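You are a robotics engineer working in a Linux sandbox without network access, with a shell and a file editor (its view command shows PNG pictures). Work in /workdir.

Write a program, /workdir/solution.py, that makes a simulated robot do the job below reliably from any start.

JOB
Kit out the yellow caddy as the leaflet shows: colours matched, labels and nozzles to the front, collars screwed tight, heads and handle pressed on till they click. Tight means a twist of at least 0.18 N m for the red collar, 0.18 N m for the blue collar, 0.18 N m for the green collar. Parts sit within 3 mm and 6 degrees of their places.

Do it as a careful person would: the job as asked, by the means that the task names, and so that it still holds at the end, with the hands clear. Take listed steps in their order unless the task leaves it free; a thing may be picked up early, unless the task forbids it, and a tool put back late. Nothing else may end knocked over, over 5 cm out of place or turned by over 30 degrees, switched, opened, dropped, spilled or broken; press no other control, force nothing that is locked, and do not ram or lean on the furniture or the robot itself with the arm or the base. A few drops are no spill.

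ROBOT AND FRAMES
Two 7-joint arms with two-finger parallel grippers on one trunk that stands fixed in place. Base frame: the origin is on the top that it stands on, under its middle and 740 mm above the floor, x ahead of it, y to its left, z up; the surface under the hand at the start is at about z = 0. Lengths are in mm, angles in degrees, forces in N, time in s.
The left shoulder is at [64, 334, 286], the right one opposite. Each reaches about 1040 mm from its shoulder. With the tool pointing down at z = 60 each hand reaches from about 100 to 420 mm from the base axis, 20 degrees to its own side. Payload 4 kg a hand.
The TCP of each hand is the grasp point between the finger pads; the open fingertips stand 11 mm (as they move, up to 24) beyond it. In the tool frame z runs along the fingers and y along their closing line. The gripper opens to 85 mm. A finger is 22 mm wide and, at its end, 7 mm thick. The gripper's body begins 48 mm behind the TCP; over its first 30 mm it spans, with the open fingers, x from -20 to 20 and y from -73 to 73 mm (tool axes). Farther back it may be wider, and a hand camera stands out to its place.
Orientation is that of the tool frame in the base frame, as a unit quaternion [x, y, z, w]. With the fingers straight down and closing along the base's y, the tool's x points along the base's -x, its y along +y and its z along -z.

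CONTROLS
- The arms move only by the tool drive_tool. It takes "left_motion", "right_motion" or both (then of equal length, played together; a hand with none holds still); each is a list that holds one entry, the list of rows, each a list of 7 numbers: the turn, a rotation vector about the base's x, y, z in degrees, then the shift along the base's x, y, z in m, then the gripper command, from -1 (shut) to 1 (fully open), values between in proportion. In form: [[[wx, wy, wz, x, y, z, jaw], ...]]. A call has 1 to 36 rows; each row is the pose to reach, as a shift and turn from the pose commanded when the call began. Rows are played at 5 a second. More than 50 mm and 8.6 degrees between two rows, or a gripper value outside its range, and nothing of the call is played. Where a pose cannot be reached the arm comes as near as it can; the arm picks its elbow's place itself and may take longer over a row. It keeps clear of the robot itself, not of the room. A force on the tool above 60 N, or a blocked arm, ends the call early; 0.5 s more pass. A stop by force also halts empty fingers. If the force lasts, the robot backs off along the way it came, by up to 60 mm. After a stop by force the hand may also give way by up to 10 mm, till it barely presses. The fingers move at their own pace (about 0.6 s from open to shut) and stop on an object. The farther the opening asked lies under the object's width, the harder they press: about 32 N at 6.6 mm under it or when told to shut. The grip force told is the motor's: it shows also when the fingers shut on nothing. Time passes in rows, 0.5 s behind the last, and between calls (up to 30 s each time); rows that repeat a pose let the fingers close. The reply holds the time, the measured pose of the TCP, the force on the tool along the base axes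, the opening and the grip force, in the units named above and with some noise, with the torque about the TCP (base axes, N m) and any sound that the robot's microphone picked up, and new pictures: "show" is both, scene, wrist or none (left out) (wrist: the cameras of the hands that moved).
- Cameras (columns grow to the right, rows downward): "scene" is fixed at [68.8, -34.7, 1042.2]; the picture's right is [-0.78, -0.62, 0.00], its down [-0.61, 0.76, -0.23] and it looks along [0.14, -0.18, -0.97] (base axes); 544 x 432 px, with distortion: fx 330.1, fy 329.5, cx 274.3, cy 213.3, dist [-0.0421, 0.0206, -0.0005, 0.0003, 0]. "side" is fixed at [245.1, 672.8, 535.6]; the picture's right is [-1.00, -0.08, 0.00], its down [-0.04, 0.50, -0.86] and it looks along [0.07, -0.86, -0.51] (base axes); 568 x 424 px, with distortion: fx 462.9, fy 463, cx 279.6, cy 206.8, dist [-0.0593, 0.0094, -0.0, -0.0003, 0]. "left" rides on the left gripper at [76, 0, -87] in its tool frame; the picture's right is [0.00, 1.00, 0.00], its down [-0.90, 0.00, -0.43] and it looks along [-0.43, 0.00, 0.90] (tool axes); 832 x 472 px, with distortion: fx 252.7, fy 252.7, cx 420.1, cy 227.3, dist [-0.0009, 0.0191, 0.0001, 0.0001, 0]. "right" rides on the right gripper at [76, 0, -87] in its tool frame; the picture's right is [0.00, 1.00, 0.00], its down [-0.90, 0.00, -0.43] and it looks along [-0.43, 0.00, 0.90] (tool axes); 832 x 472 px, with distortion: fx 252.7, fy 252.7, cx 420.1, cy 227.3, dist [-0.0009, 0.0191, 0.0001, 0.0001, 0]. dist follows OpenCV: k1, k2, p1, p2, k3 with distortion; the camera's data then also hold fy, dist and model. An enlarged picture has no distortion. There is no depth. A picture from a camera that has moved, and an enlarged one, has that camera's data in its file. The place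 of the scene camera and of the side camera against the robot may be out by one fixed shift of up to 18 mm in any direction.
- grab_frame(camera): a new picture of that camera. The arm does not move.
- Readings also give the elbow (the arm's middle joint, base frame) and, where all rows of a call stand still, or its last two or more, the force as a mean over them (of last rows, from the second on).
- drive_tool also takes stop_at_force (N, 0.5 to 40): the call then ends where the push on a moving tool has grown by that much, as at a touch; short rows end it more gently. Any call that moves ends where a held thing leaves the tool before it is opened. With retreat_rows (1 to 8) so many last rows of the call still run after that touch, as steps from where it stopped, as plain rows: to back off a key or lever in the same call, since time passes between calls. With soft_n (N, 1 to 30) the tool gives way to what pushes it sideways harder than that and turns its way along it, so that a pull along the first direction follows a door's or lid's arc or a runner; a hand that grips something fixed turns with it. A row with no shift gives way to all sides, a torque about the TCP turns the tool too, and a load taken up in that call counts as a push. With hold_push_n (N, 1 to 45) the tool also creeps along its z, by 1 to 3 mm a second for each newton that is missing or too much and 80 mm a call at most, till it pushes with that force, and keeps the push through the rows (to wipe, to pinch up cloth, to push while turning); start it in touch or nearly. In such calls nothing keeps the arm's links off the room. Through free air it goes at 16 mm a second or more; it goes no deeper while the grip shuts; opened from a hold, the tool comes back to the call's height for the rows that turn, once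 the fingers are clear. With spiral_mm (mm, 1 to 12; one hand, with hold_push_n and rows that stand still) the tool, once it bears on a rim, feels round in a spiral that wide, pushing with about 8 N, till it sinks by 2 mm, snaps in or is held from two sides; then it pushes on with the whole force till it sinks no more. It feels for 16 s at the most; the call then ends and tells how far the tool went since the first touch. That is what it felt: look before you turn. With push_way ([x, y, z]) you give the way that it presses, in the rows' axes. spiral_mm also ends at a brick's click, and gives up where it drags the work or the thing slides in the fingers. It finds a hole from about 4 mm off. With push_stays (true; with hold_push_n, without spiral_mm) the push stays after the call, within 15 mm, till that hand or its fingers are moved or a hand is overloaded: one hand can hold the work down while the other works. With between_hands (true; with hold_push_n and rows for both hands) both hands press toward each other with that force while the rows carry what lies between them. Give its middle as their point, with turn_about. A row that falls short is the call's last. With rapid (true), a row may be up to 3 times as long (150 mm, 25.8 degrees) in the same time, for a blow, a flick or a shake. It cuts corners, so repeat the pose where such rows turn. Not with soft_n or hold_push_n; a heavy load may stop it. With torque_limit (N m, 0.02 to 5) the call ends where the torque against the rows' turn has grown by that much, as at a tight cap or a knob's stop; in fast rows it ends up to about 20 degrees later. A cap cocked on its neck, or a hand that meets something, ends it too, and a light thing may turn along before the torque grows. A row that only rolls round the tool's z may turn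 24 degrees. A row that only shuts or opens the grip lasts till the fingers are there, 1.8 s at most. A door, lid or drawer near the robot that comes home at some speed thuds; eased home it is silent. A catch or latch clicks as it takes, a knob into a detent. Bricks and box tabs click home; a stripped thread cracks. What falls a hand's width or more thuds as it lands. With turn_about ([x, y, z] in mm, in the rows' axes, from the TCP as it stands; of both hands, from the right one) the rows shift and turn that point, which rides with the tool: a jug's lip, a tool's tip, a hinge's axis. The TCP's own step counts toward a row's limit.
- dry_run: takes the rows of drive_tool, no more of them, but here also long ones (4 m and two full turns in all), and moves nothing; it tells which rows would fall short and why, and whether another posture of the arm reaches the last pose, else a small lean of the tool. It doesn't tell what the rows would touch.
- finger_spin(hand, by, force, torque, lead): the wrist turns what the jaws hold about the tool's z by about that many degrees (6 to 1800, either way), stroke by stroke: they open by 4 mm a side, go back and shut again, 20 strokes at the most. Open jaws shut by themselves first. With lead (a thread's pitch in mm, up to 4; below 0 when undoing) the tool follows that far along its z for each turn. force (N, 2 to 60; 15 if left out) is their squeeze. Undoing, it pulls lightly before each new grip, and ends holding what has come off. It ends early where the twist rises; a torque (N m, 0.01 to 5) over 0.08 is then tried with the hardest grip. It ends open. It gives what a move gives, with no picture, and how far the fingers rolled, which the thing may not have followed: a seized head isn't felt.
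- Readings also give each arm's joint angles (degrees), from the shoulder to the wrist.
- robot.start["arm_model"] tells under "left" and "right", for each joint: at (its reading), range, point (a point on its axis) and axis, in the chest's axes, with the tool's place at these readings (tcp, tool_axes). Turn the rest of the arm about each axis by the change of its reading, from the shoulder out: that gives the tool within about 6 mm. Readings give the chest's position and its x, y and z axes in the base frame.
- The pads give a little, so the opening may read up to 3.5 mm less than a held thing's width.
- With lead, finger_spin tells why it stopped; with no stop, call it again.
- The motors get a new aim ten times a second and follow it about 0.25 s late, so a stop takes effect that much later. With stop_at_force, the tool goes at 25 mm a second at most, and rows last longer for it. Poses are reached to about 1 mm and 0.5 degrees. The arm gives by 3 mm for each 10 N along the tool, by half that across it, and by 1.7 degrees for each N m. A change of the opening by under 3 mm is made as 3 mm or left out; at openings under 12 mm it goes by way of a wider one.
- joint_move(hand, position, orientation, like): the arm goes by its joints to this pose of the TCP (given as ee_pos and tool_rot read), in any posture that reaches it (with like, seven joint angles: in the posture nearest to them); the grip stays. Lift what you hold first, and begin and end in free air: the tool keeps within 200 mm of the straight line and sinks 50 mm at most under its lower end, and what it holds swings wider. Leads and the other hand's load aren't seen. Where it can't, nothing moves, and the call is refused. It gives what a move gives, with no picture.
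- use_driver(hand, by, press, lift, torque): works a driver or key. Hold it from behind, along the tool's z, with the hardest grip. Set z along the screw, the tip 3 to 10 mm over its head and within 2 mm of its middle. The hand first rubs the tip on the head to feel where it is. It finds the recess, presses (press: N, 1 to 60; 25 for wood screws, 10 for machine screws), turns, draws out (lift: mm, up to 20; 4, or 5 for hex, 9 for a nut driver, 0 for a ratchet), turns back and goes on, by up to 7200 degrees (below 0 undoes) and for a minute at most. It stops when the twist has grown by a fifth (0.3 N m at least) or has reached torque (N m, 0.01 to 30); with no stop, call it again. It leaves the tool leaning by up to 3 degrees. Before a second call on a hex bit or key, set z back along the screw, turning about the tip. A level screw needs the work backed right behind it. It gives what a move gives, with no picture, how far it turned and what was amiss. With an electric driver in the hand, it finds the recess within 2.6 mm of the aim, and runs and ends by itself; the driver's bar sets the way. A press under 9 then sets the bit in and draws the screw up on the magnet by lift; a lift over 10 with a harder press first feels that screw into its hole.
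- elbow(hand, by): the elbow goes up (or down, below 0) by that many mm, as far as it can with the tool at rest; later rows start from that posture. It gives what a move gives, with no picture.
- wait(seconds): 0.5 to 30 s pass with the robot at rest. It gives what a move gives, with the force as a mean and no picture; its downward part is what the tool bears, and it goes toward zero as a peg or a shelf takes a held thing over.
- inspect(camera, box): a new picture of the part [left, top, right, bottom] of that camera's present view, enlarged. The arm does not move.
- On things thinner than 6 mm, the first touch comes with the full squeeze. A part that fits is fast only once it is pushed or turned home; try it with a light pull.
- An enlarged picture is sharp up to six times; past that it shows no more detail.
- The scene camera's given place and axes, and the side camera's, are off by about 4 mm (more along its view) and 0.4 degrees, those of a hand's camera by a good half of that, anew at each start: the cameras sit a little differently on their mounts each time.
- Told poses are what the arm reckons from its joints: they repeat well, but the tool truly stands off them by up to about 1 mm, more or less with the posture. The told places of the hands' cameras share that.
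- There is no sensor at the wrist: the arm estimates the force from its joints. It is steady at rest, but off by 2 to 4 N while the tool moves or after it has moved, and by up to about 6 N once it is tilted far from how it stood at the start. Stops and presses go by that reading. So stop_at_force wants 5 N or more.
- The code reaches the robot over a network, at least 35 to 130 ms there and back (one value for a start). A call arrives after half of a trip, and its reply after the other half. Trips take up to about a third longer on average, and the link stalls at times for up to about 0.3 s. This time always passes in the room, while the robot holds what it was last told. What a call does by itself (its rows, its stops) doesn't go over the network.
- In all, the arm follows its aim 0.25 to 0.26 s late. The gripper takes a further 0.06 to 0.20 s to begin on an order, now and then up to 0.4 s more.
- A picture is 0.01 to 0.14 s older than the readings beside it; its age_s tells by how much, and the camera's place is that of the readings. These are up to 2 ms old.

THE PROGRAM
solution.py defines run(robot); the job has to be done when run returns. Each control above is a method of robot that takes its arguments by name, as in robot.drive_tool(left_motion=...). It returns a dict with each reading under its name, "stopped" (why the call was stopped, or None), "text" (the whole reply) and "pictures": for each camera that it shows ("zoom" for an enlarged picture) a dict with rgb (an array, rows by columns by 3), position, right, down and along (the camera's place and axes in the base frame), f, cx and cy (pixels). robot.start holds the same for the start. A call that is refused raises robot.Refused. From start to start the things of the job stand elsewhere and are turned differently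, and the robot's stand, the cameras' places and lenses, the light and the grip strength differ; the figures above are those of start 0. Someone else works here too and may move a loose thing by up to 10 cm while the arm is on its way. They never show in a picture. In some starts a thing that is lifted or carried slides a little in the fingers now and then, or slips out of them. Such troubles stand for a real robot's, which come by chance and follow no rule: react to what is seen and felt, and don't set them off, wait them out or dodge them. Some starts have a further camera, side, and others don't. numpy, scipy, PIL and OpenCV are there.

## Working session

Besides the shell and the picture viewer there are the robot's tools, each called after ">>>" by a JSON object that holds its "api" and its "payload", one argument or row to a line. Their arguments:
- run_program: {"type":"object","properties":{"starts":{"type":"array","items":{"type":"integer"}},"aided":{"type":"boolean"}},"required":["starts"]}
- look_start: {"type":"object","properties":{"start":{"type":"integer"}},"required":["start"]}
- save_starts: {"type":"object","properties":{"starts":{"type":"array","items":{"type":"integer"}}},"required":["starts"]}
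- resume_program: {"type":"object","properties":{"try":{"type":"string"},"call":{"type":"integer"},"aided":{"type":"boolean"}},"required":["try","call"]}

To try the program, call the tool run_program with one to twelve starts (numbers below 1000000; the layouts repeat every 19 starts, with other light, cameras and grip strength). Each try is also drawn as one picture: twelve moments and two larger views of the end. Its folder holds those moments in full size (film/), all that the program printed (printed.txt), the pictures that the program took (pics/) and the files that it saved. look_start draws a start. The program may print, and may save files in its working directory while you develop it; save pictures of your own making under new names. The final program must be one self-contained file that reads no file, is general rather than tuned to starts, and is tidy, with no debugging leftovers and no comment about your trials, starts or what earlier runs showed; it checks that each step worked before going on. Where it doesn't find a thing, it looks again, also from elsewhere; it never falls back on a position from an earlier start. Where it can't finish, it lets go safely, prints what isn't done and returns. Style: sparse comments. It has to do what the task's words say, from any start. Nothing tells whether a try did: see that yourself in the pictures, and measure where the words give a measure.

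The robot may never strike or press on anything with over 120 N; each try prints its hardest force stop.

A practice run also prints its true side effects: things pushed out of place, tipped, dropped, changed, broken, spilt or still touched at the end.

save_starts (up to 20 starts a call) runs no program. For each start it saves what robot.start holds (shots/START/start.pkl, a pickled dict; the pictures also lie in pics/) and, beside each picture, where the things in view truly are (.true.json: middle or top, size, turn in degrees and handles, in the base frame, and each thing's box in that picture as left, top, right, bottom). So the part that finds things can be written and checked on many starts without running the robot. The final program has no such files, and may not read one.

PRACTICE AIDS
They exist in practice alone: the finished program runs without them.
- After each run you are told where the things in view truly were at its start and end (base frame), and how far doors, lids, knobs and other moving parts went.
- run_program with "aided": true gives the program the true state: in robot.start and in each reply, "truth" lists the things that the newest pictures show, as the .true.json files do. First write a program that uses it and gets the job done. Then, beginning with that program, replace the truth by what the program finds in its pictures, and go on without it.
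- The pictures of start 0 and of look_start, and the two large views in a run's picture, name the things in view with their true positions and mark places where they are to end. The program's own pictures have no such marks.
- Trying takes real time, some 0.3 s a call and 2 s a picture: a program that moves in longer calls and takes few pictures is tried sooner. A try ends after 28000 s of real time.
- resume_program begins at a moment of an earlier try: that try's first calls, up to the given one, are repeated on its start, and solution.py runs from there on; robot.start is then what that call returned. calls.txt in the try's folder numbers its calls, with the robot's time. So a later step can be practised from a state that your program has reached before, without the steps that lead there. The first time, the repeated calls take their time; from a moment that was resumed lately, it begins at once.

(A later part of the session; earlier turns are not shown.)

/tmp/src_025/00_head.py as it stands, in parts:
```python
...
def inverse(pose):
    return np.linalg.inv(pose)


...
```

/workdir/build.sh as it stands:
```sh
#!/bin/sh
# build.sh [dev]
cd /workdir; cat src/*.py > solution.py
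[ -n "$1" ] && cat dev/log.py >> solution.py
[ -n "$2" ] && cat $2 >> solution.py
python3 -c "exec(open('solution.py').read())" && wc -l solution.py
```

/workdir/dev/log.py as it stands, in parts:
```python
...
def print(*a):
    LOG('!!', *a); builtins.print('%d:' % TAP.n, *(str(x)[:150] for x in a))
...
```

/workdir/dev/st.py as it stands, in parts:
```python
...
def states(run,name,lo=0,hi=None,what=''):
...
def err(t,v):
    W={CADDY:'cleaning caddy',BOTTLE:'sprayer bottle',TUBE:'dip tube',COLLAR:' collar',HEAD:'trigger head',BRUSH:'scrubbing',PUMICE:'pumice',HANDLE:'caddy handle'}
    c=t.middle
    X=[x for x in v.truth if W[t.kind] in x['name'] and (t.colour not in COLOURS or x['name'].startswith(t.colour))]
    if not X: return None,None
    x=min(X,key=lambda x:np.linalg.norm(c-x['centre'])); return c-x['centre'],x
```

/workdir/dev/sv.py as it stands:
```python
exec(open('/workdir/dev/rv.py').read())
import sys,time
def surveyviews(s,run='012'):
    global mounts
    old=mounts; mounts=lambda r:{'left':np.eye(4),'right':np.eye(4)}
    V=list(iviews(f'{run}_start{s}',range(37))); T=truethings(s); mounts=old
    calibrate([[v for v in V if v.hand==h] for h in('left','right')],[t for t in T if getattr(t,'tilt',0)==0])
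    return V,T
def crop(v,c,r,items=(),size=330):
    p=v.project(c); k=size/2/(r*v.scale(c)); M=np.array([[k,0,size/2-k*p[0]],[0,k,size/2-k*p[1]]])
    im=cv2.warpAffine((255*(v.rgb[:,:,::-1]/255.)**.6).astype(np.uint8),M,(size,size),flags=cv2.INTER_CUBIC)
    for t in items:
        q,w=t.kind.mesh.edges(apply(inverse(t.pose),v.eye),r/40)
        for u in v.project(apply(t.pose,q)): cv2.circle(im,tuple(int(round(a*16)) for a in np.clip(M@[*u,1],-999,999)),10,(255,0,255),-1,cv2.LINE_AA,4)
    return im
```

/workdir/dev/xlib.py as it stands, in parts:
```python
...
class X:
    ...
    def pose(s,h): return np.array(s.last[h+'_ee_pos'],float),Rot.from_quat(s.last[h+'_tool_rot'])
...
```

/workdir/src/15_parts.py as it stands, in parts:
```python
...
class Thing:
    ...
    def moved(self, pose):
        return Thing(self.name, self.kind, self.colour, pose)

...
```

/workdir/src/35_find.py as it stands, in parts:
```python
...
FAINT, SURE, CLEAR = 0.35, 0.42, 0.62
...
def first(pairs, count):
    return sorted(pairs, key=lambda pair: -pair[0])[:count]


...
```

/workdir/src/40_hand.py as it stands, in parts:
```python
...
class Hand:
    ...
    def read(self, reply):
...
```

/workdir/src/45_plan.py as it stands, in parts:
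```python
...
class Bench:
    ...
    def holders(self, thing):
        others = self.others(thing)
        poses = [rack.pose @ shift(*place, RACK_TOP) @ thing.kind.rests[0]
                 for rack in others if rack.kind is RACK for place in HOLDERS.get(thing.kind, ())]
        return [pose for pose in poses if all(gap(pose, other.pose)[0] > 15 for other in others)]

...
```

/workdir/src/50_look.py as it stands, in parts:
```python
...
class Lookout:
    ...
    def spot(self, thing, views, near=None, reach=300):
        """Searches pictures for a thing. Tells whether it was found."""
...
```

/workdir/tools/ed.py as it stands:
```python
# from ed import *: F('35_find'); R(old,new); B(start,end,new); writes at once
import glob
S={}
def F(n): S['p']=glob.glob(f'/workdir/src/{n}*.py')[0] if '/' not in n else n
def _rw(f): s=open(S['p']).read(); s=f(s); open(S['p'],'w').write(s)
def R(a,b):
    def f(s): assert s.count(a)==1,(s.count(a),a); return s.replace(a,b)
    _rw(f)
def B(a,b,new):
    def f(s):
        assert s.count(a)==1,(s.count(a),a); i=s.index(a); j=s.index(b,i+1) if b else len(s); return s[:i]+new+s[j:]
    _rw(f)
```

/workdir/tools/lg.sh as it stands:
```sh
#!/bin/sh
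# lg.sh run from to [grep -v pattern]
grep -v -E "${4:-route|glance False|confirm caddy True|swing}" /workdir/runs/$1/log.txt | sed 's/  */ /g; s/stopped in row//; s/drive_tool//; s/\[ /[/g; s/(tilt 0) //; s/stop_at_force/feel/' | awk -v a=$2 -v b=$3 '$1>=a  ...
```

>>> {"api": "run_program", "payload": {
  "starts": [82,83,84,85,86,87],
  "aided": true
}}

```text
start 82: the program ran to its end; ended at 1416 s after 908 calls; force stops 0; side effects: none; picture: runs/028_start82/film.png
truly, at the start (base frame, mm): cleaning caddy middle [239.0, -14.0, 29.0], turned 5.0 degrees; red-banded sprayer bottle middle [311.0, 277.0, 70.0], turned -64.0 degrees; dip tube middle [317.0, -186.0, 88.0], turned -85.0 degrees; blue-banded sprayer bottle middle [367.0, 151.0, 70.0], turned 24.0 degrees; dip tube middle [323.0, -249.0, 88.0], turned -85.0 degrees; green-banded sprayer bottle middle [449.0, 365.0, 70.0], turned 126.0 degrees; dip tube middle [329.0, -313.0, 88.0], turned -85.0 degrees; scrubbing brush middle [87.0, 164.0, 59.0], turned -174.0 degrees; pumice block middle [245.0, 150.0, 38.0], turned -117.0 degrees; red collar middle [176.0, -263.0, 19.0], turned -85.0 degrees; red trigger head middle [254.0, -320.0, 46.0], turned -85.0 degrees; blue collar middle [182.0, -327.0, 19.0], turned -85.0 degrees; blue trigger head middle [242.0, -193.0, 46.0], turned -85.0 degrees; green collar middle [170.0, -199.0, 19.0], turned -85.0 degrees; green trigger head middle [248.0, -256.0, 46.0], turned -85.0 degrees; caddy handle middle [388.0, -273.0, 125.0], turned -85.0 degrees
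truly, at the end (base frame, mm): cleaning caddy middle [239.0, -14.0, 29.0], turned 5.0 degrees; red-banded sprayer bottle middle [152.0, -60.0, 82.0], turned 5.0 degrees; dip tube middle [151.0, -59.0, 103.0], turned -95.0 degrees; blue-banded sprayer bottle middle [243.0, -53.0, 82.0], turned 5.0 degrees; dip tube middle [243.0, -52.0, 103.0], turned -91.0 degrees; green-banded sprayer bottle middle [335.0, -44.0, 82.0], turned 5.0 degrees; dip tube middle [335.0, -44.0, 103.0], turned -60.0 degrees; scrubbing brush middle [144.0, 18.0, 71.0], turned 161.0 degrees; pumice block middle [328.0, 36.0, 50.0], turned 5.0 degrees; red collar middle [152.0, -60.0, 146.0], turned -39.0 degrees; red trigger head middle [152.0, -70.0, 170.0], turned 6.0 degrees; blue collar middle [243.0, -53.0, 146.0], turned -112.0 degrees; blue trigger head middle [244.0, -62.0, 170.0], turned 6.0 degrees; green collar middle [335.0, -44.0, 146.0], turned -54.0 degrees; green trigger head middle [336.0, -54.0, 169.0], turned 6.0 degrees; caddy handle middle [236.0, 28.0, 129.0], turned 5.0 degrees
70: JOLT red bottle [-83.  54.   0.]
231: JOLT green bottle [-41.  49.   0.]
431: JOLT red collar [-59.  38.   0.]
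540: JOLT caddy [43. 57.  0.]
763: JOLT pumice block [19. 31.  0.]
797: JOLT brush [-32.  -8.   0.]
908: The caddy is kitted out.

start 83: the program ran to its end; ended at 2871 s after 1732 calls; force stops 0; side effects: none; picture: runs/028_start83/film.png
truly, at the start (base frame, mm): cleaning caddy middle [227.0, 53.0, 29.0], turned -86.0 degrees; red-banded sprayer bottle middle [363.0, 159.0, 70.0], turned -84.0 degrees; dip tube middle [331.0, -172.0, 88.0], turned -83.0 degrees; blue-banded sprayer bottle middle [224.0, 284.0, 70.0], turned -19.0 degrees; dip tube middle [339.0, -235.0, 88.0], turned -83.0 degrees; green-banded sprayer bottle middle [45.0, 178.0, 70.0], turned 111.0 degrees; dip tube middle [347.0, -299.0, 88.0], turned -83.0 degrees; scrubbing brush middle [404.0, 441.0, 59.0], turned -125.0 degrees; pumice block middle [171.0, 417.0, 38.0], turned 151.0 degrees; red collar middle [192.0, -254.0, 19.0], turned -83.0 degrees; red trigger head middle [272.0, -308.0, 46.0], turned -83.0 degrees; blue collar middle [200.0, -317.0, 19.0], turned -83.0 degrees; blue trigger head middle [256.0, -181.0, 46.0], turned -83.0 degrees; green collar middle [184.0, -190.0, 19.0], turned -83.0 degrees; green trigger head middle [264.0, -245.0, 46.0], turned -83.0 degrees; caddy handle middle [405.0, -257.0, 125.0], turned -83.0 degrees
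truly, at the end (base frame, mm): cleaning caddy middle [227.0, 53.0, 29.0], turned -86.0 degrees; red-banded sprayer bottle middle [185.0, 144.0, 82.0], turned -87.0 degrees; dip tube middle [190.0, 51.0, 103.0], turned -82.0 degrees; blue-banded sprayer bottle middle [190.0, 51.0, 82.0], turned -87.0 degrees; dip tube middle [184.0, 144.0, 103.0], turned -60.0 degrees; green-banded sprayer bottle middle [194.0, -41.0, 82.0], turned -87.0 degrees; dip tube middle [194.0, -42.0, 103.0], turned -10.0 degrees; scrubbing brush middle [264.0, 148.0, 71.0], turned -123.0 degrees; pumice block middle [274.0, -35.0, 50.0], turned 94.0 degrees; red collar middle [185.0, 144.0, 146.0], turned 161.0 degrees; red trigger head middle [174.0, 143.0, 169.0], turned -87.0 degrees; blue collar middle [190.0, 51.0, 146.0], turned -110.0 degrees; blue trigger head middle [180.0, 50.0, 170.0], turned -86.0 degrees; green collar middle [194.0, -41.0, 146.0], turned 84.0 degrees; green trigger head middle [185.0, -42.0, 169.0], turned -86.0 degrees; caddy handle middle [269.0, 56.0, 129.0], turned -86.0 degrees
37: JOLT red bottle [-26.  68.   0.]
78: JOLT blue bottle [-70.   4.   0.]
320: JOLT parts tray [ 54. -46.   0.]
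359: Setback: the left hand fell short
379: Setback: the green collar could not be lined up
401: Setback: the green collar could not be lined up
422: Setback: the green collar could not be lined up
441: Setback: the green collar could not be lined up
461: Setback: the green collar could not be lined up
636: JOLT blue collar [-26.  54.   0.]
874: JOLT caddy [ 21. -29.   0.]
1238: Setback: the red head is nowhere to be seen
1614: JOLT pumice block [ 19. -34.   0.]
1732: The caddy is kitted out.

start 84: the program ran to its end; ended at 1510 s after 965 calls; force stops 0; side effects: none; picture: runs/028_start84/film.png
truly, at the start (base frame, mm): cleaning caddy middle [335.0, 8.0, 29.0], turned 177.0 degrees; red-banded sprayer bottle middle [301.0, 282.0, 70.0], turned 42.0 degrees; dip tube middle [373.0, -217.0, 88.0], turned -95.0 degrees; blue-banded sprayer bottle middle [392.0, 320.0, 70.0], turned 168.0 degrees; dip tube middle [367.0, -281.0, 88.0], turned -95.0 degrees; green-banded sprayer bottle middle [200.0, 294.0, 70.0], turned 114.0 degrees; dip tube middle [361.0, -345.0, 88.0], turned -95.0 degrees; scrubbing brush middle [112.0, 102.0, 59.0], turned 155.0 degrees; pumice block middle [247.0, 178.0, 38.0], turned 18.0 degrees; red collar middle [219.0, -267.0, 19.0], turned -95.0 degrees; red trigger head middle [285.0, -338.0, 46.0], turned -95.0 degrees; blue collar middle [213.0, -331.0, 19.0], turned -95.0 degrees; blue trigger head middle [298.0, -210.0, 46.0], turned -95.0 degrees; green collar middle [226.0, -203.0, 19.0], turned -95.0 degrees; green trigger head middle [292.0, -274.0, 46.0], turned -95.0 degrees; caddy handle middle [427.0, -317.0, 125.0], turned -95.0 degrees
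truly, at the end (base frame, mm): cleaning caddy middle [335.0, 8.0, 29.0], turned 177.0 degrees; red-banded sprayer bottle middle [429.0, 42.0, 82.0], turned 177.0 degrees; dip tube middle [337.0, 46.0, 103.0], turned -52.0 degrees; blue-banded sprayer bottle middle [337.0, 46.0, 82.0], turned 178.0 degrees; dip tube middle [430.0, 43.0, 103.0], turned -54.0 degrees; green-banded sprayer bottle middle [245.0, 51.0, 82.0], turned 178.0 degrees; dip tube middle [245.0, 52.0, 103.0], turned -13.0 degrees; scrubbing brush middle [425.0, -38.0, 71.0], turned 122.0 degrees; pumice block middle [241.0, -28.0, 50.0], turned 177.0 degrees; red collar middle [429.0, 42.0, 146.0], turned -50.0 degrees; red trigger head middle [430.0, 52.0, 169.0], turned 177.0 degrees; blue collar middle [337.0, 46.0, 146.0], turned -154.0 degrees; blue trigger head middle [337.0, 56.0, 169.0], turned 177.0 degrees; green collar middle [245.0, 51.0, 146.0], turned -41.0 degrees; green trigger head middle [246.0, 61.0, 169.0], turned 177.0 degrees; caddy handle middle [333.0, -34.0, 129.0], turned -3.0 degrees
245: JOLT green collar [ 25. -39.   0.]
245: Setback: there is no room to take the green collar
386: JOLT caddy [-29.  38.   0.]
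562: Setback: the caddy is nowhere to be seen
858: JOLT pumice block [ -5. -44.   0.]
890: JOLT brush [-31.  42.   0.]
965: The caddy is kitted out.

start 85: the program ran to its end; ended at 1407 s after 892 calls; force stops 0; side effects: none; picture: runs/028_start85/film.png
truly, at the start (base frame, mm): cleaning caddy middle [305.0, 120.0, 29.0], turned -90.0 degrees; red-banded sprayer bottle middle [175.0, 319.0, 70.0], turned -30.0 degrees; dip tube middle [294.0, -67.0, 88.0], turned -92.0 degrees; blue-banded sprayer bottle middle [396.0, 333.0, 70.0], turned 135.0 degrees; dip tube middle [292.0, -131.0, 88.0], turned -92.0 degrees; green-banded sprayer bottle middle [303.0, 426.0, 70.0], turned 149.0 degrees; dip tube middle [290.0, -195.0, 88.0], turned -92.0 degrees; scrubbing brush middle [438.0, 497.0, 59.0], turned -73.0 degrees; pumice block middle [421.0, 227.0, 38.0], turned -87.0 degrees; red collar middle [144.0, -126.0, 19.0], turned -92.0 degrees; red trigger head middle [215.0, -193.0, 46.0], turned -92.0 degrees; blue collar middle [127.0, -192.0, 19.0], turned 70.0 degrees; blue trigger head middle [219.0, -65.0, 46.0], turned -92.0 degrees; green collar middle [146.0, -62.0, 19.0], turned -92.0 degrees; green trigger head middle [217.0, -128.0, 46.0], turned -92.0 degrees; caddy handle middle [354.0, -163.0, 125.0], turned -92.0 degrees
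truly, at the end (base frame, mm): cleaning caddy middle [305.0, 120.0, 29.0], turned -90.0 degrees; red-banded sprayer bottle middle [266.0, 211.0, 82.0], turned -90.0 degrees; dip tube middle [266.0, 212.0, 103.0], turned -83.0 degrees; blue-banded sprayer bottle middle [266.0, 120.0, 82.0], turned -89.0 degrees; dip tube middle [266.0, 121.0, 103.0], turned -59.0 degrees; green-banded sprayer bottle middle [267.0, 27.0, 82.0], turned -90.0 degrees; dip tube middle [267.0, 28.0, 103.0], turned -74.0 degrees; scrubbing brush middle [346.0, 212.0, 71.0], turned -42.0 degrees; pumice block middle [347.0, 28.0, 50.0], turned -90.0 degrees; red collar middle [266.0, 211.0, 146.0], turned -99.0 degrees; red trigger head middle [256.0, 212.0, 169.0], turned -90.0 degrees; blue collar middle [266.0, 120.0, 146.0], turned 17.0 degrees; blue trigger head middle [256.0, 121.0, 169.0], turned -90.0 degrees; green collar middle [267.0, 27.0, 146.0], turned -39.0 degrees; green trigger head middle [257.0, 28.0, 170.0], turned -90.0 degrees; caddy handle middle [347.0, 120.0, 129.0], turned -90.0 degrees
188: JOLT parts tray [ 24. -88.   0.]
363: JOLT green collar [26. 93.  0.]
404: JOLT red collar [-63.  -0.   0.]
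451: JOLT blue collar [-43. -41.   0.]
574: JOLT caddy [-33.  32.   0.]
892: The caddy is kitted out.

start 86: the program ran to its end; ended at 3216 s after 2236 calls; force stops 0; side effects: none; picture: runs/028_start86/film.png
truly, at the start (base frame, mm): cleaning caddy middle [321.0, 29.0, 29.0], turned -92.0 degrees; red-banded sprayer bottle middle [321.0, 232.0, 70.0], turned 59.0 degrees; dip tube middle [364.0, -234.0, 88.0], turned -106.0 degrees; blue-banded sprayer bottle middle [415.0, 219.0, 70.0], turned -178.0 degrees; dip tube middle [346.0, -295.0, 88.0], turned -106.0 degrees; green-banded sprayer bottle middle [211.0, 248.0, 70.0], turned 110.0 degrees; dip tube middle [328.0, -357.0, 88.0], turned -106.0 degrees; scrubbing brush middle [406.0, 446.0, 59.0], turned 33.0 degrees; pumice block middle [148.0, 59.0, 38.0], turned -9.0 degrees; red collar middle [204.0, -254.0, 19.0], turned -106.0 degrees; red trigger head middle [256.0, -336.0, 46.0], turned -106.0 degrees; blue collar middle [186.0, -316.0, 19.0], turned -106.0 degrees; blue trigger head middle [291.0, -213.0, 46.0], turned -106.0 degrees; green collar middle [221.0, -193.0, 19.0], turned -106.0 degrees; green trigger head middle [273.0, -274.0, 46.0], turned -106.0 degrees; caddy handle middle [398.0, -341.0, 125.0], turned -106.0 degrees
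truly, at the end (base frame, mm): cleaning caddy middle [321.0, 29.0, 29.0], turned -92.0 degrees; red-banded sprayer bottle middle [287.0, 122.0, 82.0], turned -93.0 degrees; dip tube middle [281.0, -62.0, 103.0], turned -63.0 degrees; blue-banded sprayer bottle middle [284.0, 29.0, 82.0], turned -93.0 degrees; dip tube middle [287.0, 121.0, 103.0], turned -48.0 degrees; green-banded sprayer bottle middle [281.0, -62.0, 82.0], turned -92.0 degrees; dip tube middle [284.0, 29.0, 103.0], turned 21.0 degrees; scrubbing brush middle [367.0, 119.0, 71.0], turned 39.0 degrees; pumice block middle [361.0, -65.0, 50.0], turned -92.0 degrees; red collar middle [287.0, 122.0, 146.0], turned -77.0 degrees; red trigger head middle [277.0, 121.0, 169.0], turned -92.0 degrees; blue collar middle [284.0, 29.0, 146.0], turned -85.0 degrees; blue trigger head middle [274.0, 30.0, 170.0], turned -91.0 degrees; green collar middle [281.0, -62.0, 146.0], turned -105.0 degrees; green trigger head middle [271.0, -62.0, 169.0], turned -92.0 degrees; caddy handle middle [397.0, -341.0, 125.0], turned -106.0 degrees
37: JOLT blue bottle [-25.  38.   0.]
572: JOLT caddy [24. 43.  0.]
768: Setback: the caddy is nowhere to be seen
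1037: Setback: the caddy is nowhere to be seen
1326: Setback: the caddy is nowhere to be seen
1414: Setback: there is no room to take the handle
1414: Setback: there is no room to take the handle
1557: Setback: the handle could not be taken
1567: Setback: the handle could not be taken
1811: Setback: the caddy is nowhere to be seen
2079: Setback: the caddy is nowhere to be seen
2237: CRASH tion.py", line 1908, in f
    if s.n == CAP[0]: raise RuntimeError('CAP')
                      ^^^^^^^^^^^^^^^^^^^^^^^^^
RuntimeError: CAP

start 87: the program ran to its end; ended at 1273 s after 848 calls; force stops 0; side effects: none; picture: runs/028_start87/film.png
truly, at the start (base frame, mm): cleaning caddy middle [305.0, 111.0, 29.0], turned -83.0 degrees; red-banded sprayer bottle middle [499.0, 492.0, 70.0], turned -126.0 degrees; dip tube middle [370.0, -117.0, 88.0], turned -98.0 degrees; blue-banded sprayer bottle middle [446.0, 312.0, 70.0], turned -102.0 degrees; dip tube middle [361.0, -181.0, 88.0], turned -98.0 degrees; green-banded sprayer bottle middle [451.0, 70.0, 70.0], turned -108.0 degrees; dip tube middle [352.0, -244.0, 88.0], turned -98.0 degrees; scrubbing brush middle [255.0, 426.0, 59.0], turned 112.0 degrees; pumice block middle [281.0, 325.0, 38.0], turned 5.0 degrees; red collar middle [215.0, -159.0, 19.0], turned -98.0 degrees; red trigger head middle [277.0, -233.0, 46.0], turned -98.0 degrees; blue collar middle [205.0, -222.0, 19.0], turned -98.0 degrees; blue trigger head middle [296.0, -106.0, 46.0], turned -98.0 degrees; green collar middle [224.0, -96.0, 19.0], turned -98.0 degrees; green trigger head middle [286.0, -169.0, 46.0], turned -98.0 degrees; caddy handle middle [419.0, -219.0, 125.0], turned -98.0 degrees
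truly, at the end (base frame, mm): cleaning caddy middle [305.0, 111.0, 29.0], turned -83.0 degrees; red-banded sprayer bottle middle [256.0, 198.0, 82.0], turned -85.0 degrees; dip tube middle [277.0, 15.0, 103.0], turned -56.0 degrees; blue-banded sprayer bottle middle [266.0, 106.0, 82.0], turned -84.0 degrees; dip tube middle [267.0, 107.0, 103.0], turned -63.0 degrees; green-banded sprayer bottle middle [278.0, 15.0, 82.0], turned -82.0 degrees; dip tube middle [256.0, 197.0, 103.0], turned 3.0 degrees; scrubbing brush middle [335.0, 208.0, 71.0], turned 59.0 degrees; pumice block middle [356.0, 25.0, 50.0], turned -83.0 degrees; red collar middle [256.0, 198.0, 146.0], turned 23.0 degrees; red trigger head middle [246.0, 196.0, 170.0], turned -84.0 degrees; blue collar middle [266.0, 106.0, 146.0], turned -98.0 degrees; blue trigger head middle [256.0, 106.0, 170.0], turned -83.0 degrees; green collar middle [278.0, 15.0, 146.0], turned -4.0 degrees; green trigger head middle [268.0, 14.0, 169.0], turned -83.0 degrees; caddy handle middle [346.0, 116.0, 129.0], turned 97.0 degrees
70: JOLT blue bottle [-55.  27.   0.]
398: JOLT red collar [25. 15.  0.]
486: JOLT caddy [53. 15.  0.]
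486: JOLT parts tray [ 74. -21.   0.]
748: JOLT brush [ 44. -70.   0.]
848: The caddy is kitted out.
```

```bash
cd /workdir; tools/lg.sh 028_start83 320 402 "glance False|swing|route|elbow" | cut -c1-170 | head -50; echo; tools/lg.sh 028_start83 874 960 "glance False|swing|route|elbow" | cut -c1-150 | head -20
```

```text
320 confirm caddy True at [227.8 53.9 27.5] yaw -87 lean 0.0 ERR [0.8 0.9 -1.5] -0.6 sup 0.79
320 inspect red dip tube True at [184.4 144.3 103.3] yaw 108 lean 0.1 ERR [0.4 0.3 0.3] -0.0 sup 0.59
320 install ======== red dip tube done=True
320 !! JOLT parts tray [54. -46. 0.]
320 transfer green collar left (238 -238 33|-14 0) w 36/52 c 0
345 spot red collar True at [189.5 -254.7 10.6] yaw -0 lean 0.0 ERR [-2.5 -0.7 -8.4] -0.0 sup 0.82
345 spot blue collar True at [197.5 -320. 10.6] yaw 0 lean 0.0 ERR [-2.5 -3. -8.4] -0.0 sup 0.83
345 spot green collar True at [181.6 -189.7 10.6] yaw 0 lean 0.0 ERR [-2.4 0.3 -8.4] -0.0 sup 0.76
345 spot red head False at [327.7 -354. 46.6] yaw -82 lean 3.7 ERR [55.7 -46. 0.6] 1.2 (tilt 3) sup 0.50
345 spot blue head False at [309.8 -227.6 46.6] yaw -82 lean 3.7 ERR [53.8 -46.6 0.6] 1.3 (tilt 3) sup 0.38
345 spot green head False at [318.8 -290.6 46.6] yaw -82 lean 3.7 ERR [54.8 -45.6 0.6] 1.1 (tilt 3) sup 0.49
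345 glance True sup 0.83 cpu 9
345 transfer green collar left (182 -190 25|-15 0) w 36/52 c 0
350 spot blue head False at [309.8 -227.6 46.6] yaw -82 lean 3.7 ERR [53.8 -46.6 0.6] 1.3 (tilt 3) sup 0.28
352 confirm green collar True at [181.2 -190.7 10.6] yaw 0 lean 0.0 ERR [-2.8 -0.7 -8.4] -0.0 sup 0.61
354 .  {'feel': 12} left [181.7, -191.1, 28.7] F [1.0, 2.4, 7.1] w 52.0 []
357 take green collar w 35.5 q [69.2 49.5 -12.8 86.6 13.7 45.3 -72.1] cpu 14
359 !! Setback: the left hand fell short
365 check_hold green collar at [396. -121.8 72. ] yaw -74 lean 26.0 ERR [-6. -3.8 -21. ] -0.0 sup 0.75 [0.4 0.6 14.7 -1.5 -25.8 -0.4]
370 check_hold green collar at [393.7 -119.4 98.4] yaw -90 lean 21.1 ERR [-3.3 -0.4 -8.6] -0.0 (tilt 26) sup 0.69 [-7.8 -0.1 -14.6 2.3 21.1 0.7]
374 check_hold green collar at [400.8 -120.8 70.6] yaw -60 lean 18.9 ERR [-4.2 -4.8 -21.4] -0.0 (tilt 5) sup 0.70 [1.8 0.2 16.6 -1.5 -18.7 -0.5]
379 check_hold green collar at [396.9 -116.7 99.2] yaw -135 lean 18.2 ERR [-2.1 1.3 -7.8] -0.0 (tilt 23) sup 0.72 [-6.6 0.3 -15.4 1.1 18.4 0.3]
379 !! Setback: the green collar could not be lined up
387 check_hold green collar at [379.5 259.7 68.4] yaw -75 lean 20.2 ERR [-4.5 -2.3 -22.6] -0.0 (tilt 5) sup 0.70 [0.8 -0.4 17.8 0.4 -20.4 0.1]
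392 check_hold green collar at [379. 254.8 99.8] yaw -15 lean 21.0 ERR [0. -4.2 -8.2] -0.0 (tilt 25) sup 0.72 [-7.5 0.2 -16.4 -0.7 21.4 -0.2]
397 check_hold green collar at [379.8 262.2 81.3] yaw 15 lean 9.0 ERR [1.8 -3.8 -9.7] -0.0 (tilt 4) sup 0.80 [-0.1 0.1 2.4 -0.3 8.9 0. ]
401 check_hold green collar at [379.7 257.1 74.3] yaw 15 lean 31.7 ERR [3.7 -7.9 -18.7] -0.0 (tilt 5) sup 0.79 [3.8 0.1 13.4 -0. -31.6 -0. ]
401 !! Setback: the green collar could not be lined up

874 confirm caddy True at [229. 52.1 27.5] yaw -87 lean 0.0 ERR [2. -0.9 -1.5] -0.7 sup 0.75
874 inspect green head True at [185.3 -43.5 169.3] yaw -86 lean 0.3 ERR [0.3 -1.5 0.3] -0.2 sup 0.77
874 install ======== green head done=True
874 !! JOLT caddy [21. -29. 0.]
874 transfer red head left (279 -306 73|-173 4) w 24.0/40.0 c 0
880 spot caddy False at [249.6 23.4 27.5] yaw -98 lean 0.0 ERR [22.6 -29.6 -1.5] -11.7 sup 0.22
882 confirm red head True at [271.9 -308.9 46.6] yaw -83 lean 3.7 ERR [-0.1 -0.9 0.6] 0.1 (tilt 3) sup 0.80
885 .  {'feel': 12} left [279.6, -307.7, 72.8] F [0.9, 1.5, 3.3] w 40.5 []
886 take red head w 24.0 q [69.4 62.8 -9.4 45.8 12.7 71.5 95.2]
894 check_hold red head at [213.9 120.7 222.8] yaw -98 lean 0.3 ERR [0.9 -1.3 0.8] -0.1 sup 0.72 [-0. 0.2 -0.1 0.2 0. 0.3]
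895 confirm caddy False at [249.6 23.4 27.5] yaw -98 lean 0.0 ERR [22.6 -29.6 -1.5] -11.7 sup 0.24
895 confirm red collar True at [226. 120.9 146.1] yaw -98 lean 0.1 ERR [42. -22.1 0.1] -0.0 sup 0.71
898 .  {'feel': 7} left [225.2, 119.9, 214.2] F [-0.5, 2.5, 0.7] w 24.0 [' 9 (left hand): FORCE']
899 .  {'hold_push_n': 25} left [226.9, 118.8, 188.6] F [2.6, -0.9, 8.9] w 24.0 []
900 .  {'hold_push_n': 4} left [226.1, 119.9, 188.9] F [0.7, 1.4, 3.8] w 24.0 []
901 .  {} left [225.1, 120.5, 187.9] F [-0.4, 2.0, 1.1] w 36.0 ['heard: thud']
906 .  {'feel': 7} left [224.5, 119.3, 217.2] F [0.4, 2.1, 1.9] w 0.0 []
911 confirm caddy False at [249.6 23.4 27.5] yaw -98 lean 0.0 ERR [22.6 -29.6 -1.5] -11.7 sup 0.21
911 inspect red head False at [216.7 121.3 162.9] yaw -98 lean 0.3 ERR [-48.3 25.3 120.9] 25.3 (tilt 174) sup 0.00
911 install ======== red head done=False cpu 4
```

```bash
cd /workdir; export OMP_NUM_THREADS=1 OPENBLAS_NUM_THREADS=1; PYTHONPATH=tools python3 - <<'E'
from ed import *
F('50')
R("""        others = self.bench.others(thing, *(part for part in self.parts if part.aboard and thing is self.caddy))
        guesses = self.bench.holders(thing)
""","""        load = [part for part in self.parts if part.aboard and thing is self.caddy]
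        others, guesses = self.bench.others(thing, *load), self.bench.holders(thing)
""")
R("""        score, match = first(matches, 1)[0]
        if score >= SURE:
""","""        for _, match in matches[:] if load else ():
            riders = [part.moved(match.pose @ inverse(thing.pose) @ part.pose) for part in load]
            matches.append(best_match(thing, [match.pose], views, others + riders, odds))
        score, match = first(matches, 1)[0]
        if score >= SURE:
""")
F('55')
R("goal[:2, 3], sure = thing.base.pose[:2, 3], True","goal[:2, 3] = thing.base.pose[:2, 3]")
E
cat > /tmp/t2.py <<'E'
exec(open('/workdir/dev/st.py').read())
_bm=best_match; L=[]
def best_match(*a): r=_bm(*a); L.append(r); return r
for run in sys.argv[1:]:
    k=0
    for job,a,n in states(run,'spot',100,1000,"'caddy'"):
        L.clear(); ok=job.spot(*a); k+=1
        print(run[-2:],n,len(a[1]),ok,*['%.2f/%.0f'%(s,np.linalg.norm(err(m,a[1][0])[0])) for s,m in L if err(m,a[1][0])[0] is not None])
        if k>5: break
E
ls runs | grep "^028" | xargs -P2 -n3 python3 /tmp/t2.py
```

```text
82 575 3 False 0.11/72 0.23/27 0.09/73 0.20/20
82 585 3 False 0.15/74 0.23/19 0.11/76 0.37/6
82 670 3 True 0.10/77 0.34/14 0.09/83 0.63/2
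82 675 6 True 0.08/69 0.41/2 0.10/67 0.71/2
82 683 9 True 0.09/70 0.50/2 0.10/68 0.69/2
83 880 4 False 0.21/28 0.14/54 0.30/21 0.24/43
83 939 3 False 0.21/27 0.20/37 0.24/20 0.19/39
83 944 3 False 0.15/37 0.29/7 0.15/39 0.42/2
83 957 3 False 0.19/27 0.21/25 0.23/22 0.24/13
83 978 3 False 0.14/37 0.22/28 0.25/23 0.22/32
83 1000 3 False 0.22/37 0.25/33 0.26/46 0.23/23
84 392 4 False 0.19/42 0.23/35 0.24/50 0.25/32
84 430 3 False 0.20/46 0.24/17 0.28/39 0.28/6
84 430 6 False 0.11/49 0.25/2 0.11/48 0.23/7
84 438 9 True 0.07/50 0.22/13 0.08/50 0.63/2
84 448 3 False 0.16/47 0.23/31 0.26/51 0.26/20
84 448 6 True 0.08/51 0.33/2 0.09/48 0.69/2
85 628 3 False 0.13/48 0.27/10 0.15/48 0.35/2
85 633 3 True 0.10/47 0.66/2 0.24/39 0.79/2
85 633 6 True 0.62/1 0.26/22 0.75/1 0.31/10
86 634 3 False 0.20/50 0.23/15 0.24/43 0.29/15
86 634 6 False 0.14/49 0.30/26 0.13/48 0.39/10
86 641 9 False 0.13/47 0.18/20 0.13/46 0.30/8
86 649 3 True 0.21/40 0.37/16 0.27/30 0.48/2
86 654 3 False 0.19/42 0.29/7 0.21/36 0.33/6
86 654 6 True 0.20/42 0.33/17 0.25/36 0.46/2
87 512 4 True 0.23/46 0.25/2 0.22/46 0.55/3
87 518 4 False 0.25/45 0.26/13 0.34/45 0.27/17
87 557 3 True 0.25/44 0.35/23 0.26/42 0.45/10
87 557 6 False 0.23/44 0.29/17 0.22/33 0.33/6
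87 566 9 True 0.15/53 0.46/2 0.14/50 0.68/2
```

```bash
cd /workdir; ./build.sh dev dev/drop.py
```

```text
2021 solution.py
```

>>> {"api": "run_program", "payload": {
  "starts": [89,90,93,94,99],
  "aided": true
}}

```text
start 89: the program ran to its end; ended at 3888 s after 2387 calls; force stops 0; side effects: none; picture: runs/029_start89/film.png
truly, at the start (base frame, mm): cleaning caddy middle [251.0, 10.0, 29.0], turned -90.0 degrees; red-banded sprayer bottle middle [134.0, 195.0, 70.0], turned -94.0 degrees; dip tube middle [363.0, -222.0, 88.0], turned -105.0 degrees; blue-banded sprayer bottle middle [456.0, 294.0, 70.0], turned 85.0 degrees; dip tube middle [346.0, -283.0, 88.0], turned -105.0 degrees; green-banded sprayer bottle middle [402.0, 10.0, 70.0], turned 147.0 degrees; dip tube middle [329.0, -345.0, 88.0], turned -105.0 degrees; scrubbing brush middle [222.0, 233.0, 59.0], turned 52.0 degrees; pumice block middle [223.0, 323.0, 38.0], turned -179.0 degrees; red collar middle [203.0, -244.0, 19.0], turned -105.0 degrees; red trigger head middle [256.0, -325.0, 46.0], turned -105.0 degrees; blue collar middle [179.0, -323.0, 19.0], turned -110.0 degrees; blue trigger head middle [290.0, -202.0, 46.0], turned -105.0 degrees; green collar middle [220.0, -182.0, 19.0], turned -105.0 degrees; green trigger head middle [273.0, -263.0, 46.0], turned -106.0 degrees; caddy handle middle [399.0, -329.0, 125.0], turned -105.0 degrees
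truly, at the end (base frame, mm): cleaning caddy middle [251.0, 10.0, 29.0], turned -90.0 degrees; red-banded sprayer bottle middle [213.0, 102.0, 82.0], turned -90.0 degrees; dip tube middle [214.0, 101.0, 103.0], turned -28.0 degrees; blue-banded sprayer bottle middle [212.0, 9.0, 82.0], turned -90.0 degrees; dip tube middle [213.0, 10.0, 103.0], turned -46.0 degrees; green-banded sprayer bottle middle [213.0, -82.0, 82.0], turned -90.0 degrees; dip tube middle [213.0, -81.0, 103.0], turned -48.0 degrees; scrubbing brush middle [291.0, 104.0, 71.0], turned 55.0 degrees; pumice block middle [292.0, -80.0, 50.0], turned -90.0 degrees; red collar middle [213.0, 102.0, 146.0], turned 151.0 degrees; red trigger head middle [191.0, 49.0, 68.0], turned 101.0 degrees; blue collar middle [212.0, 9.0, 146.0], turned -78.0 degrees; blue trigger head middle [203.0, 10.0, 170.0], turned -89.0 degrees; green collar middle [213.0, -82.0, 146.0], turned -111.0 degrees; green trigger head middle [203.0, -81.0, 170.0], turned -90.0 degrees; caddy handle middle [293.0, 11.0, 129.0], turned -90.0 degrees
210: Setback: DROP red dip tube at (320 32 357|138 0)
514: Setback: DROP red collar at (209 -122 249|-5 0)
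913: Setback: DROP red head at (216 98 255|0 0)
1107: Setback: there is no room to take the red head
1107: Setback: there is no room to take the red head
1654: Setback: the red head is nowhere to be seen
2040: Setback: the red head is nowhere to be seen
2040: FAILED red head
2068: Setback: DROP brush at (285 131 300|64 0)
2158: Setback: DROP pumice block at (250 179 252|-56 28)
2308: Setback: DROP handle at (329 -11 419|89 7)
2387: The caddy is kitted out.

start 90: the program ran to its end; ended at 1759 s after 961 calls; force stops 0; side effects: none; picture: runs/029_start90/film.png
truly, at the start (base frame, mm): cleaning caddy middle [305.0, 20.0, 29.0], turned -90.0 degrees; red-banded sprayer bottle middle [444.0, 14.0, 70.0], turned 68.0 degrees; dip tube middle [344.0, -246.0, 88.0], turned -105.0 degrees; blue-banded sprayer bottle middle [413.0, 414.0, 70.0], turned 62.0 degrees; dip tube middle [327.0, -308.0, 88.0], turned -105.0 degrees; green-banded sprayer bottle middle [137.0, 50.0, 70.0], turned -165.0 degrees; dip tube middle [310.0, -370.0, 88.0], turned -105.0 degrees; scrubbing brush middle [199.0, 256.0, 59.0], turned 51.0 degrees; pumice block middle [348.0, 237.0, 38.0], turned 4.0 degrees; red collar middle [185.0, -269.0, 19.0], turned -105.0 degrees; red trigger head middle [237.0, -350.0, 46.0], turned -105.0 degrees; blue collar middle [156.0, -332.0, 19.0], turned -46.0 degrees; blue trigger head middle [271.0, -226.0, 46.0], turned -105.0 degrees; green collar middle [202.0, -207.0, 19.0], turned -105.0 degrees; green trigger head middle [254.0, -288.0, 46.0], turned -105.0 degrees; caddy handle middle [380.0, -354.0, 125.0], turned -105.0 degrees
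truly, at the end (base frame, mm): cleaning caddy middle [305.0, 20.0, 29.0], turned -90.0 degrees; red-banded sprayer bottle middle [268.0, 112.0, 82.0], turned -91.0 degrees; dip tube middle [267.0, 111.0, 103.0], turned -57.0 degrees; blue-banded sprayer bottle middle [266.0, 20.0, 82.0], turned -90.0 degrees; dip tube middle [266.0, 20.0, 103.0], turned -104.0 degrees; green-banded sprayer bottle middle [267.0, -72.0, 82.0], turned -91.0 degrees; dip tube middle [267.0, -73.0, 103.0], turned 73.0 degrees; scrubbing brush middle [347.0, 112.0, 71.0], turned -6.0 degrees; pumice block middle [347.0, -71.0, 50.0], turned -89.0 degrees; red collar middle [268.0, 112.0, 146.0], turned -86.0 degrees; red trigger head middle [258.0, 111.0, 169.0], turned -90.0 degrees; blue collar middle [204.0, -306.0, 19.0], turned -145.0 degrees; blue trigger head middle [271.0, -226.0, 46.0], turned -105.0 degrees; green collar middle [267.0, -72.0, 146.0], turned -147.0 degrees; green trigger head middle [257.0, -73.0, 169.0], turned -91.0 degrees; caddy handle middle [369.0, -17.0, 53.0], turned -29.0 degrees
266: Setback: DROP green dip tube at (274 -122 342|-61 22)
475: Setback: DROP blue collar at (205 -234 216|-6 12)
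495: Setback: there is no room to take the blue collar
495: Setback: there is no room to take the blue collar
514: Setback: there is no room to take the blue collar
514: Setback: there is no room to take the blue collar
532: Setback: there is no room to take the blue collar
532: Setback: there is no room to take the blue collar
551: Setback: there is no room to take the blue collar
551: Setback: there is no room to take the blue collar
569: Setback: there is no room to take the blue collar
569: FAILED blue collar
723: Setback: DROP handle at (390 -1 419|89 7)
757: Setback: there is no room to take the handle
757: Setback: there is no room to take the handle
805: Setback: there is no room to take the handle
805: Setback: there is no room to take the handle
854: Setback: there is no room to take the handle
854: Setback: there is no room to take the handle
902: Setback: there is no room to take the handle
902: Setback: there is no room to take the handle
951: Setback: there is no room to take the handle
951: FAILED handle
961: The caddy is kitted out.

start 93: the program ran to its end; ended at 3948 s after 2383 calls; force stops 0; side effects: none; picture: runs/029_start93/film.png
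truly, at the start (base frame, mm): cleaning caddy middle [288.0, 58.0, 29.0], turned -92.0 degrees; red-banded sprayer bottle middle [370.0, 307.0, 70.0], turned -85.0 degrees; dip tube middle [354.0, -201.0, 88.0], turned -113.0 degrees; blue-banded sprayer bottle middle [439.0, 191.0, 70.0], turned 10.0 degrees; dip tube middle [328.0, -260.0, 88.0], turned -113.0 degrees; green-banded sprayer bottle middle [252.0, 445.0, 70.0], turned 103.0 degrees; dip tube middle [303.0, -318.0, 88.0], turned -113.0 degrees; scrubbing brush middle [426.0, -5.0, 59.0], turned -21.0 degrees; pumice block middle [138.0, 115.0, 38.0], turned -102.0 degrees; red collar middle [193.0, -201.0, 19.0], turned -113.0 degrees; red trigger head middle [233.0, -288.0, 46.0], turned -113.0 degrees; blue collar middle [167.0, -259.0, 19.0], turned -113.0 degrees; blue trigger head middle [285.0, -171.0, 46.0], turned -113.0 degrees; green collar middle [218.0, -142.0, 19.0], turned -113.0 degrees; green trigger head middle [259.0, -229.0, 46.0], turned -114.0 degrees; caddy handle middle [374.0, -312.0, 125.0], turned -113.0 degrees
truly, at the end (base frame, mm): cleaning caddy middle [288.0, 58.0, 29.0], turned -92.0 degrees; red-banded sprayer bottle middle [254.0, 152.0, 82.0], turned -92.0 degrees; dip tube middle [247.0, -33.0, 103.0], turned -105.0 degrees; blue-banded sprayer bottle middle [250.0, 60.0, 82.0], turned -91.0 degrees; dip tube middle [251.0, 59.0, 103.0], turned -94.0 degrees; green-banded sprayer bottle middle [247.0, -33.0, 82.0], turned -93.0 degrees; dip tube middle [253.0, 153.0, 103.0], turned 63.0 degrees; scrubbing brush middle [332.0, 148.0, 71.0], turned 23.0 degrees; pumice block middle [327.0, -35.0, 50.0], turned -92.0 degrees; red collar middle [254.0, 152.0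, 146.0], turned -75.0 degrees; red trigger head middle [243.0, 154.0, 169.0], turned -95.0 degrees; blue collar middle [257.0, 15.0, 55.0], turned -102.0 degrees; blue trigger head middle [284.0, -171.0, 46.0], turned -114.0 degrees; green collar middle [247.0, -33.0, 146.0], turned -60.0 degrees; green trigger head middle [237.0, -32.0, 170.0], turned -91.0 degrees; caddy handle middle [399.0, -240.0, 125.0], turned -108.0 degrees
255: Setback: DROP red dip tube at (257 149 354|58 15)
714: Setback: DROP blue collar at (258 58 249|28 8)
772: Setback: there is no room to take the blue collar
772: Setback: there is no room to take the blue collar
826: Setback: there is no room to take the blue collar
826: Setback: there is no room to take the blue collar
879: Setback: there is no room to take the blue collar
879: Setback: there is no room to take the blue collar
932: Setback: there is no room to take the blue collar
932: Setback: there is no room to take the blue collar
987: Setback: there is no room to take the blue collar
987: FAILED blue collar
1026: Setback: DROP red head at (332 58 263|173 1)
1126: Setback: the right hand fell short
1166: Setback: the right hand fell short
1173: Setback: it found no way there; nothing moved
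1174: Setback: it found no way there; nothing moved
1323: Setback: DROP handle at (403 -182 409|75 8)
1652: Setback: the handle is nowhere to be seen
1972: Setback: the handle is nowhere to be seen
2372: Setback: the handle is nowhere to be seen
2372: FAILED handle
2383: The caddy is kitted out.

start 94: the program ran to its end; ended at 3575 s after 2170 calls; force stops 0; side effects: none; picture: runs/029_start94/film.png
truly, at the start (base frame, mm): cleaning caddy middle [283.0, -27.0, 29.0], turned -87.0 degrees; red-banded sprayer bottle middle [170.0, 216.0, 70.0], turned -93.0 degrees; dip tube middle [336.0, -228.0, 88.0], turned -87.0 degrees; blue-banded sprayer bottle middle [412.0, 122.0, 70.0], turned -77.0 degrees; dip tube middle [339.0, -292.0, 88.0], turned -87.0 degrees; green-banded sprayer bottle middle [443.0, -57.0, 70.0], turned -85.0 degrees; dip tube middle [342.0, -356.0, 88.0], turned -87.0 degrees; scrubbing brush middle [188.0, 357.0, 59.0], turned 59.0 degrees; pumice block middle [310.0, 255.0, 38.0], turned -146.0 degrees; red collar middle [191.0, -299.0, 19.0], turned -87.0 degrees; red trigger head middle [266.0, -359.0, 46.0], turned -87.0 degrees; blue collar middle [176.0, -366.0, 19.0], turned 5.0 degrees; blue trigger head middle [260.0, -231.0, 46.0], turned -87.0 degrees; green collar middle [188.0, -235.0, 19.0], turned -87.0 degrees; green trigger head middle [263.0, -295.0, 46.0], turned -87.0 degrees; caddy handle middle [403.0, -319.0, 125.0], turned -87.0 degrees
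truly, at the end (base frame, mm): cleaning caddy middle [283.0, -27.0, 29.0], turned -87.0 degrees; red-banded sprayer bottle middle [241.0, 63.0, 82.0], turned -86.0 degrees; dip tube middle [241.0, 63.0, 103.0], turned -53.0 degrees; blue-banded sprayer bottle middle [245.0, -28.0, 82.0], turned -87.0 degrees; dip tube middle [246.0, -28.0, 103.0], turned -18.0 degrees; green-banded sprayer bottle middle [250.0, -121.0, 82.0], turned -87.0 degrees; dip tube middle [251.0, -121.0, 103.0], turned -43.0 degrees; scrubbing brush middle [320.0, 68.0, 71.0], turned -106.0 degrees; pumice block middle [330.0, -118.0, 50.0], turned 94.0 degrees; red collar middle [241.0, 63.0, 146.0], turned -88.0 degrees; red trigger head middle [231.0, 63.0, 170.0], turned -88.0 degrees; blue collar middle [245.0, -28.0, 146.0], turned -67.0 degrees; blue trigger head middle [236.0, -29.0, 170.0], turned -87.0 degrees; green collar middle [250.0, -121.0, 146.0], turned -34.0 degrees; green trigger head middle [241.0, -121.0, 170.0], turned -87.0 degrees; caddy handle middle [325.0, -25.0, 131.0], turned -87.0 degrees
56: Setback: DROP green bottle at (246 -125 273|-88 0)
192: Setback: DROP red bottle at (225 114 283|1 0)
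370: Setback: DROP red dip tube at (258 -0 357|-152 0)
499: Setback: DROP green dip tube at (255 -123 362|33 0)
878: Setback: DROP blue head at (257 -128 278|-178 2)
1165: Setback: DROP pumice block at (342 167 242|-38 7)
1212: Setback: DROP brush at (366 154 283|-22 36)
1330: Setback: the right hand fell short
1411: Setback: DROP handle at (307 -30 499|-87 7)
1729: Setback: the handle is nowhere to be seen
2071: Setback: the handle is nowhere to be seen
2161: FAILED handle
2170: The caddy is kitted out.

start 99: the program ran to its end; ended at 2275 s after 1435 calls; force stops 0; side effects: none; picture: runs/029_start99/film.png
truly, at the start (base frame, mm): cleaning caddy middle [305.0, 132.0, 29.0], turned -91.0 degrees; red-banded sprayer bottle middle [476.0, 421.0, 70.0], turned -69.0 degrees; dip tube middle [331.0, -109.0, 88.0], turned -77.0 degrees; blue-banded sprayer bottle middle [464.0, 306.0, 70.0], turned -25.0 degrees; dip tube middle [346.0, -171.0, 88.0], turned -77.0 degrees; green-banded sprayer bottle middle [279.0, 505.0, 70.0], turned 27.0 degrees; dip tube middle [361.0, -234.0, 88.0], turned -77.0 degrees; scrubbing brush middle [308.0, 355.0, 59.0], turned -49.0 degrees; pumice block middle [165.0, 238.0, 38.0], turned 83.0 degrees; red collar middle [189.0, -199.0, 19.0], turned 90.0 degrees; red trigger head middle [287.0, -251.0, 46.0], turned -77.0 degrees; blue collar middle [216.0, -267.0, 19.0], turned -77.0 degrees; blue trigger head middle [258.0, -126.0, 46.0], turned -77.0 degrees; green collar middle [187.0, -143.0, 19.0], turned -77.0 degrees; green trigger head middle [272.0, -188.0, 46.0], turned -77.0 degrees; caddy handle middle [414.0, -186.0, 125.0], turned -77.0 degrees
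truly, at the end (base frame, mm): cleaning caddy middle [304.0, 132.0, 29.0], turned -91.0 degrees; red-banded sprayer bottle middle [269.0, 225.0, 82.0], turned -91.0 degrees; dip tube middle [270.0, 226.0, 103.0], turned -43.0 degrees; blue-banded sprayer bottle middle [267.0, 133.0, 82.0], turned -92.0 degrees; dip tube middle [266.0, 132.0, 103.0], turned -59.0 degrees; green-banded sprayer bottle middle [264.0, 41.0, 82.0], turned -93.0 degrees; dip tube middle [264.0, 41.0, 103.0], turned -36.0 degrees; scrubbing brush middle [347.0, 224.0, 71.0], turned -82.0 degrees; pumice block middle [344.0, 40.0, 50.0], turned 89.0 degrees; red collar middle [269.0, 225.0, 146.0], turned 118.0 degrees; red trigger head middle [259.0, 226.0, 170.0], turned -91.0 degrees; blue collar middle [267.0, 133.0, 146.0], turned -75.0 degrees; blue trigger head middle [257.0, 133.0, 169.0], turned -94.0 degrees; green collar middle [264.0, 41.0, 146.0], turned -52.0 degrees; green trigger head middle [421.0, 403.0, 12.0], turned -40.0 degrees; caddy handle middle [311.0, 197.0, 38.0], turned -12.0 degrees
295: Setback: DROP green collar at (232 -30 225|-135 0)
582: Setback: DROP green head at (280 -85 240|7 2)
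734: Setback: there is no way for the right hand
734: Setback: there is no way for the right hand
743: Setback: there is no way for the right hand
743: Setback: there is no way for the right hand
743: FAILED green head
743: Setback: there is no way for the right hand
743: Setback: there is no way for the right hand
751: Setback: the right hand fell short
915: Setback: DROP pumice block at (275 115 324|86 23)
943: Setback: the right hand fell short
1106: Setback: DROP handle at (364 134 400|89 0)
1170: Setback: the handle slipped out
1173: Setback: the left hand fell short (stopped in row 1 (left hand): the held thing left the tool; the commanded pose is now the measured one)
1355: Setback: there is no room to take the handle
1423: Setback: there is no room to take the handle
1423: FAILED handle
1435: The caddy is kitted out.
```

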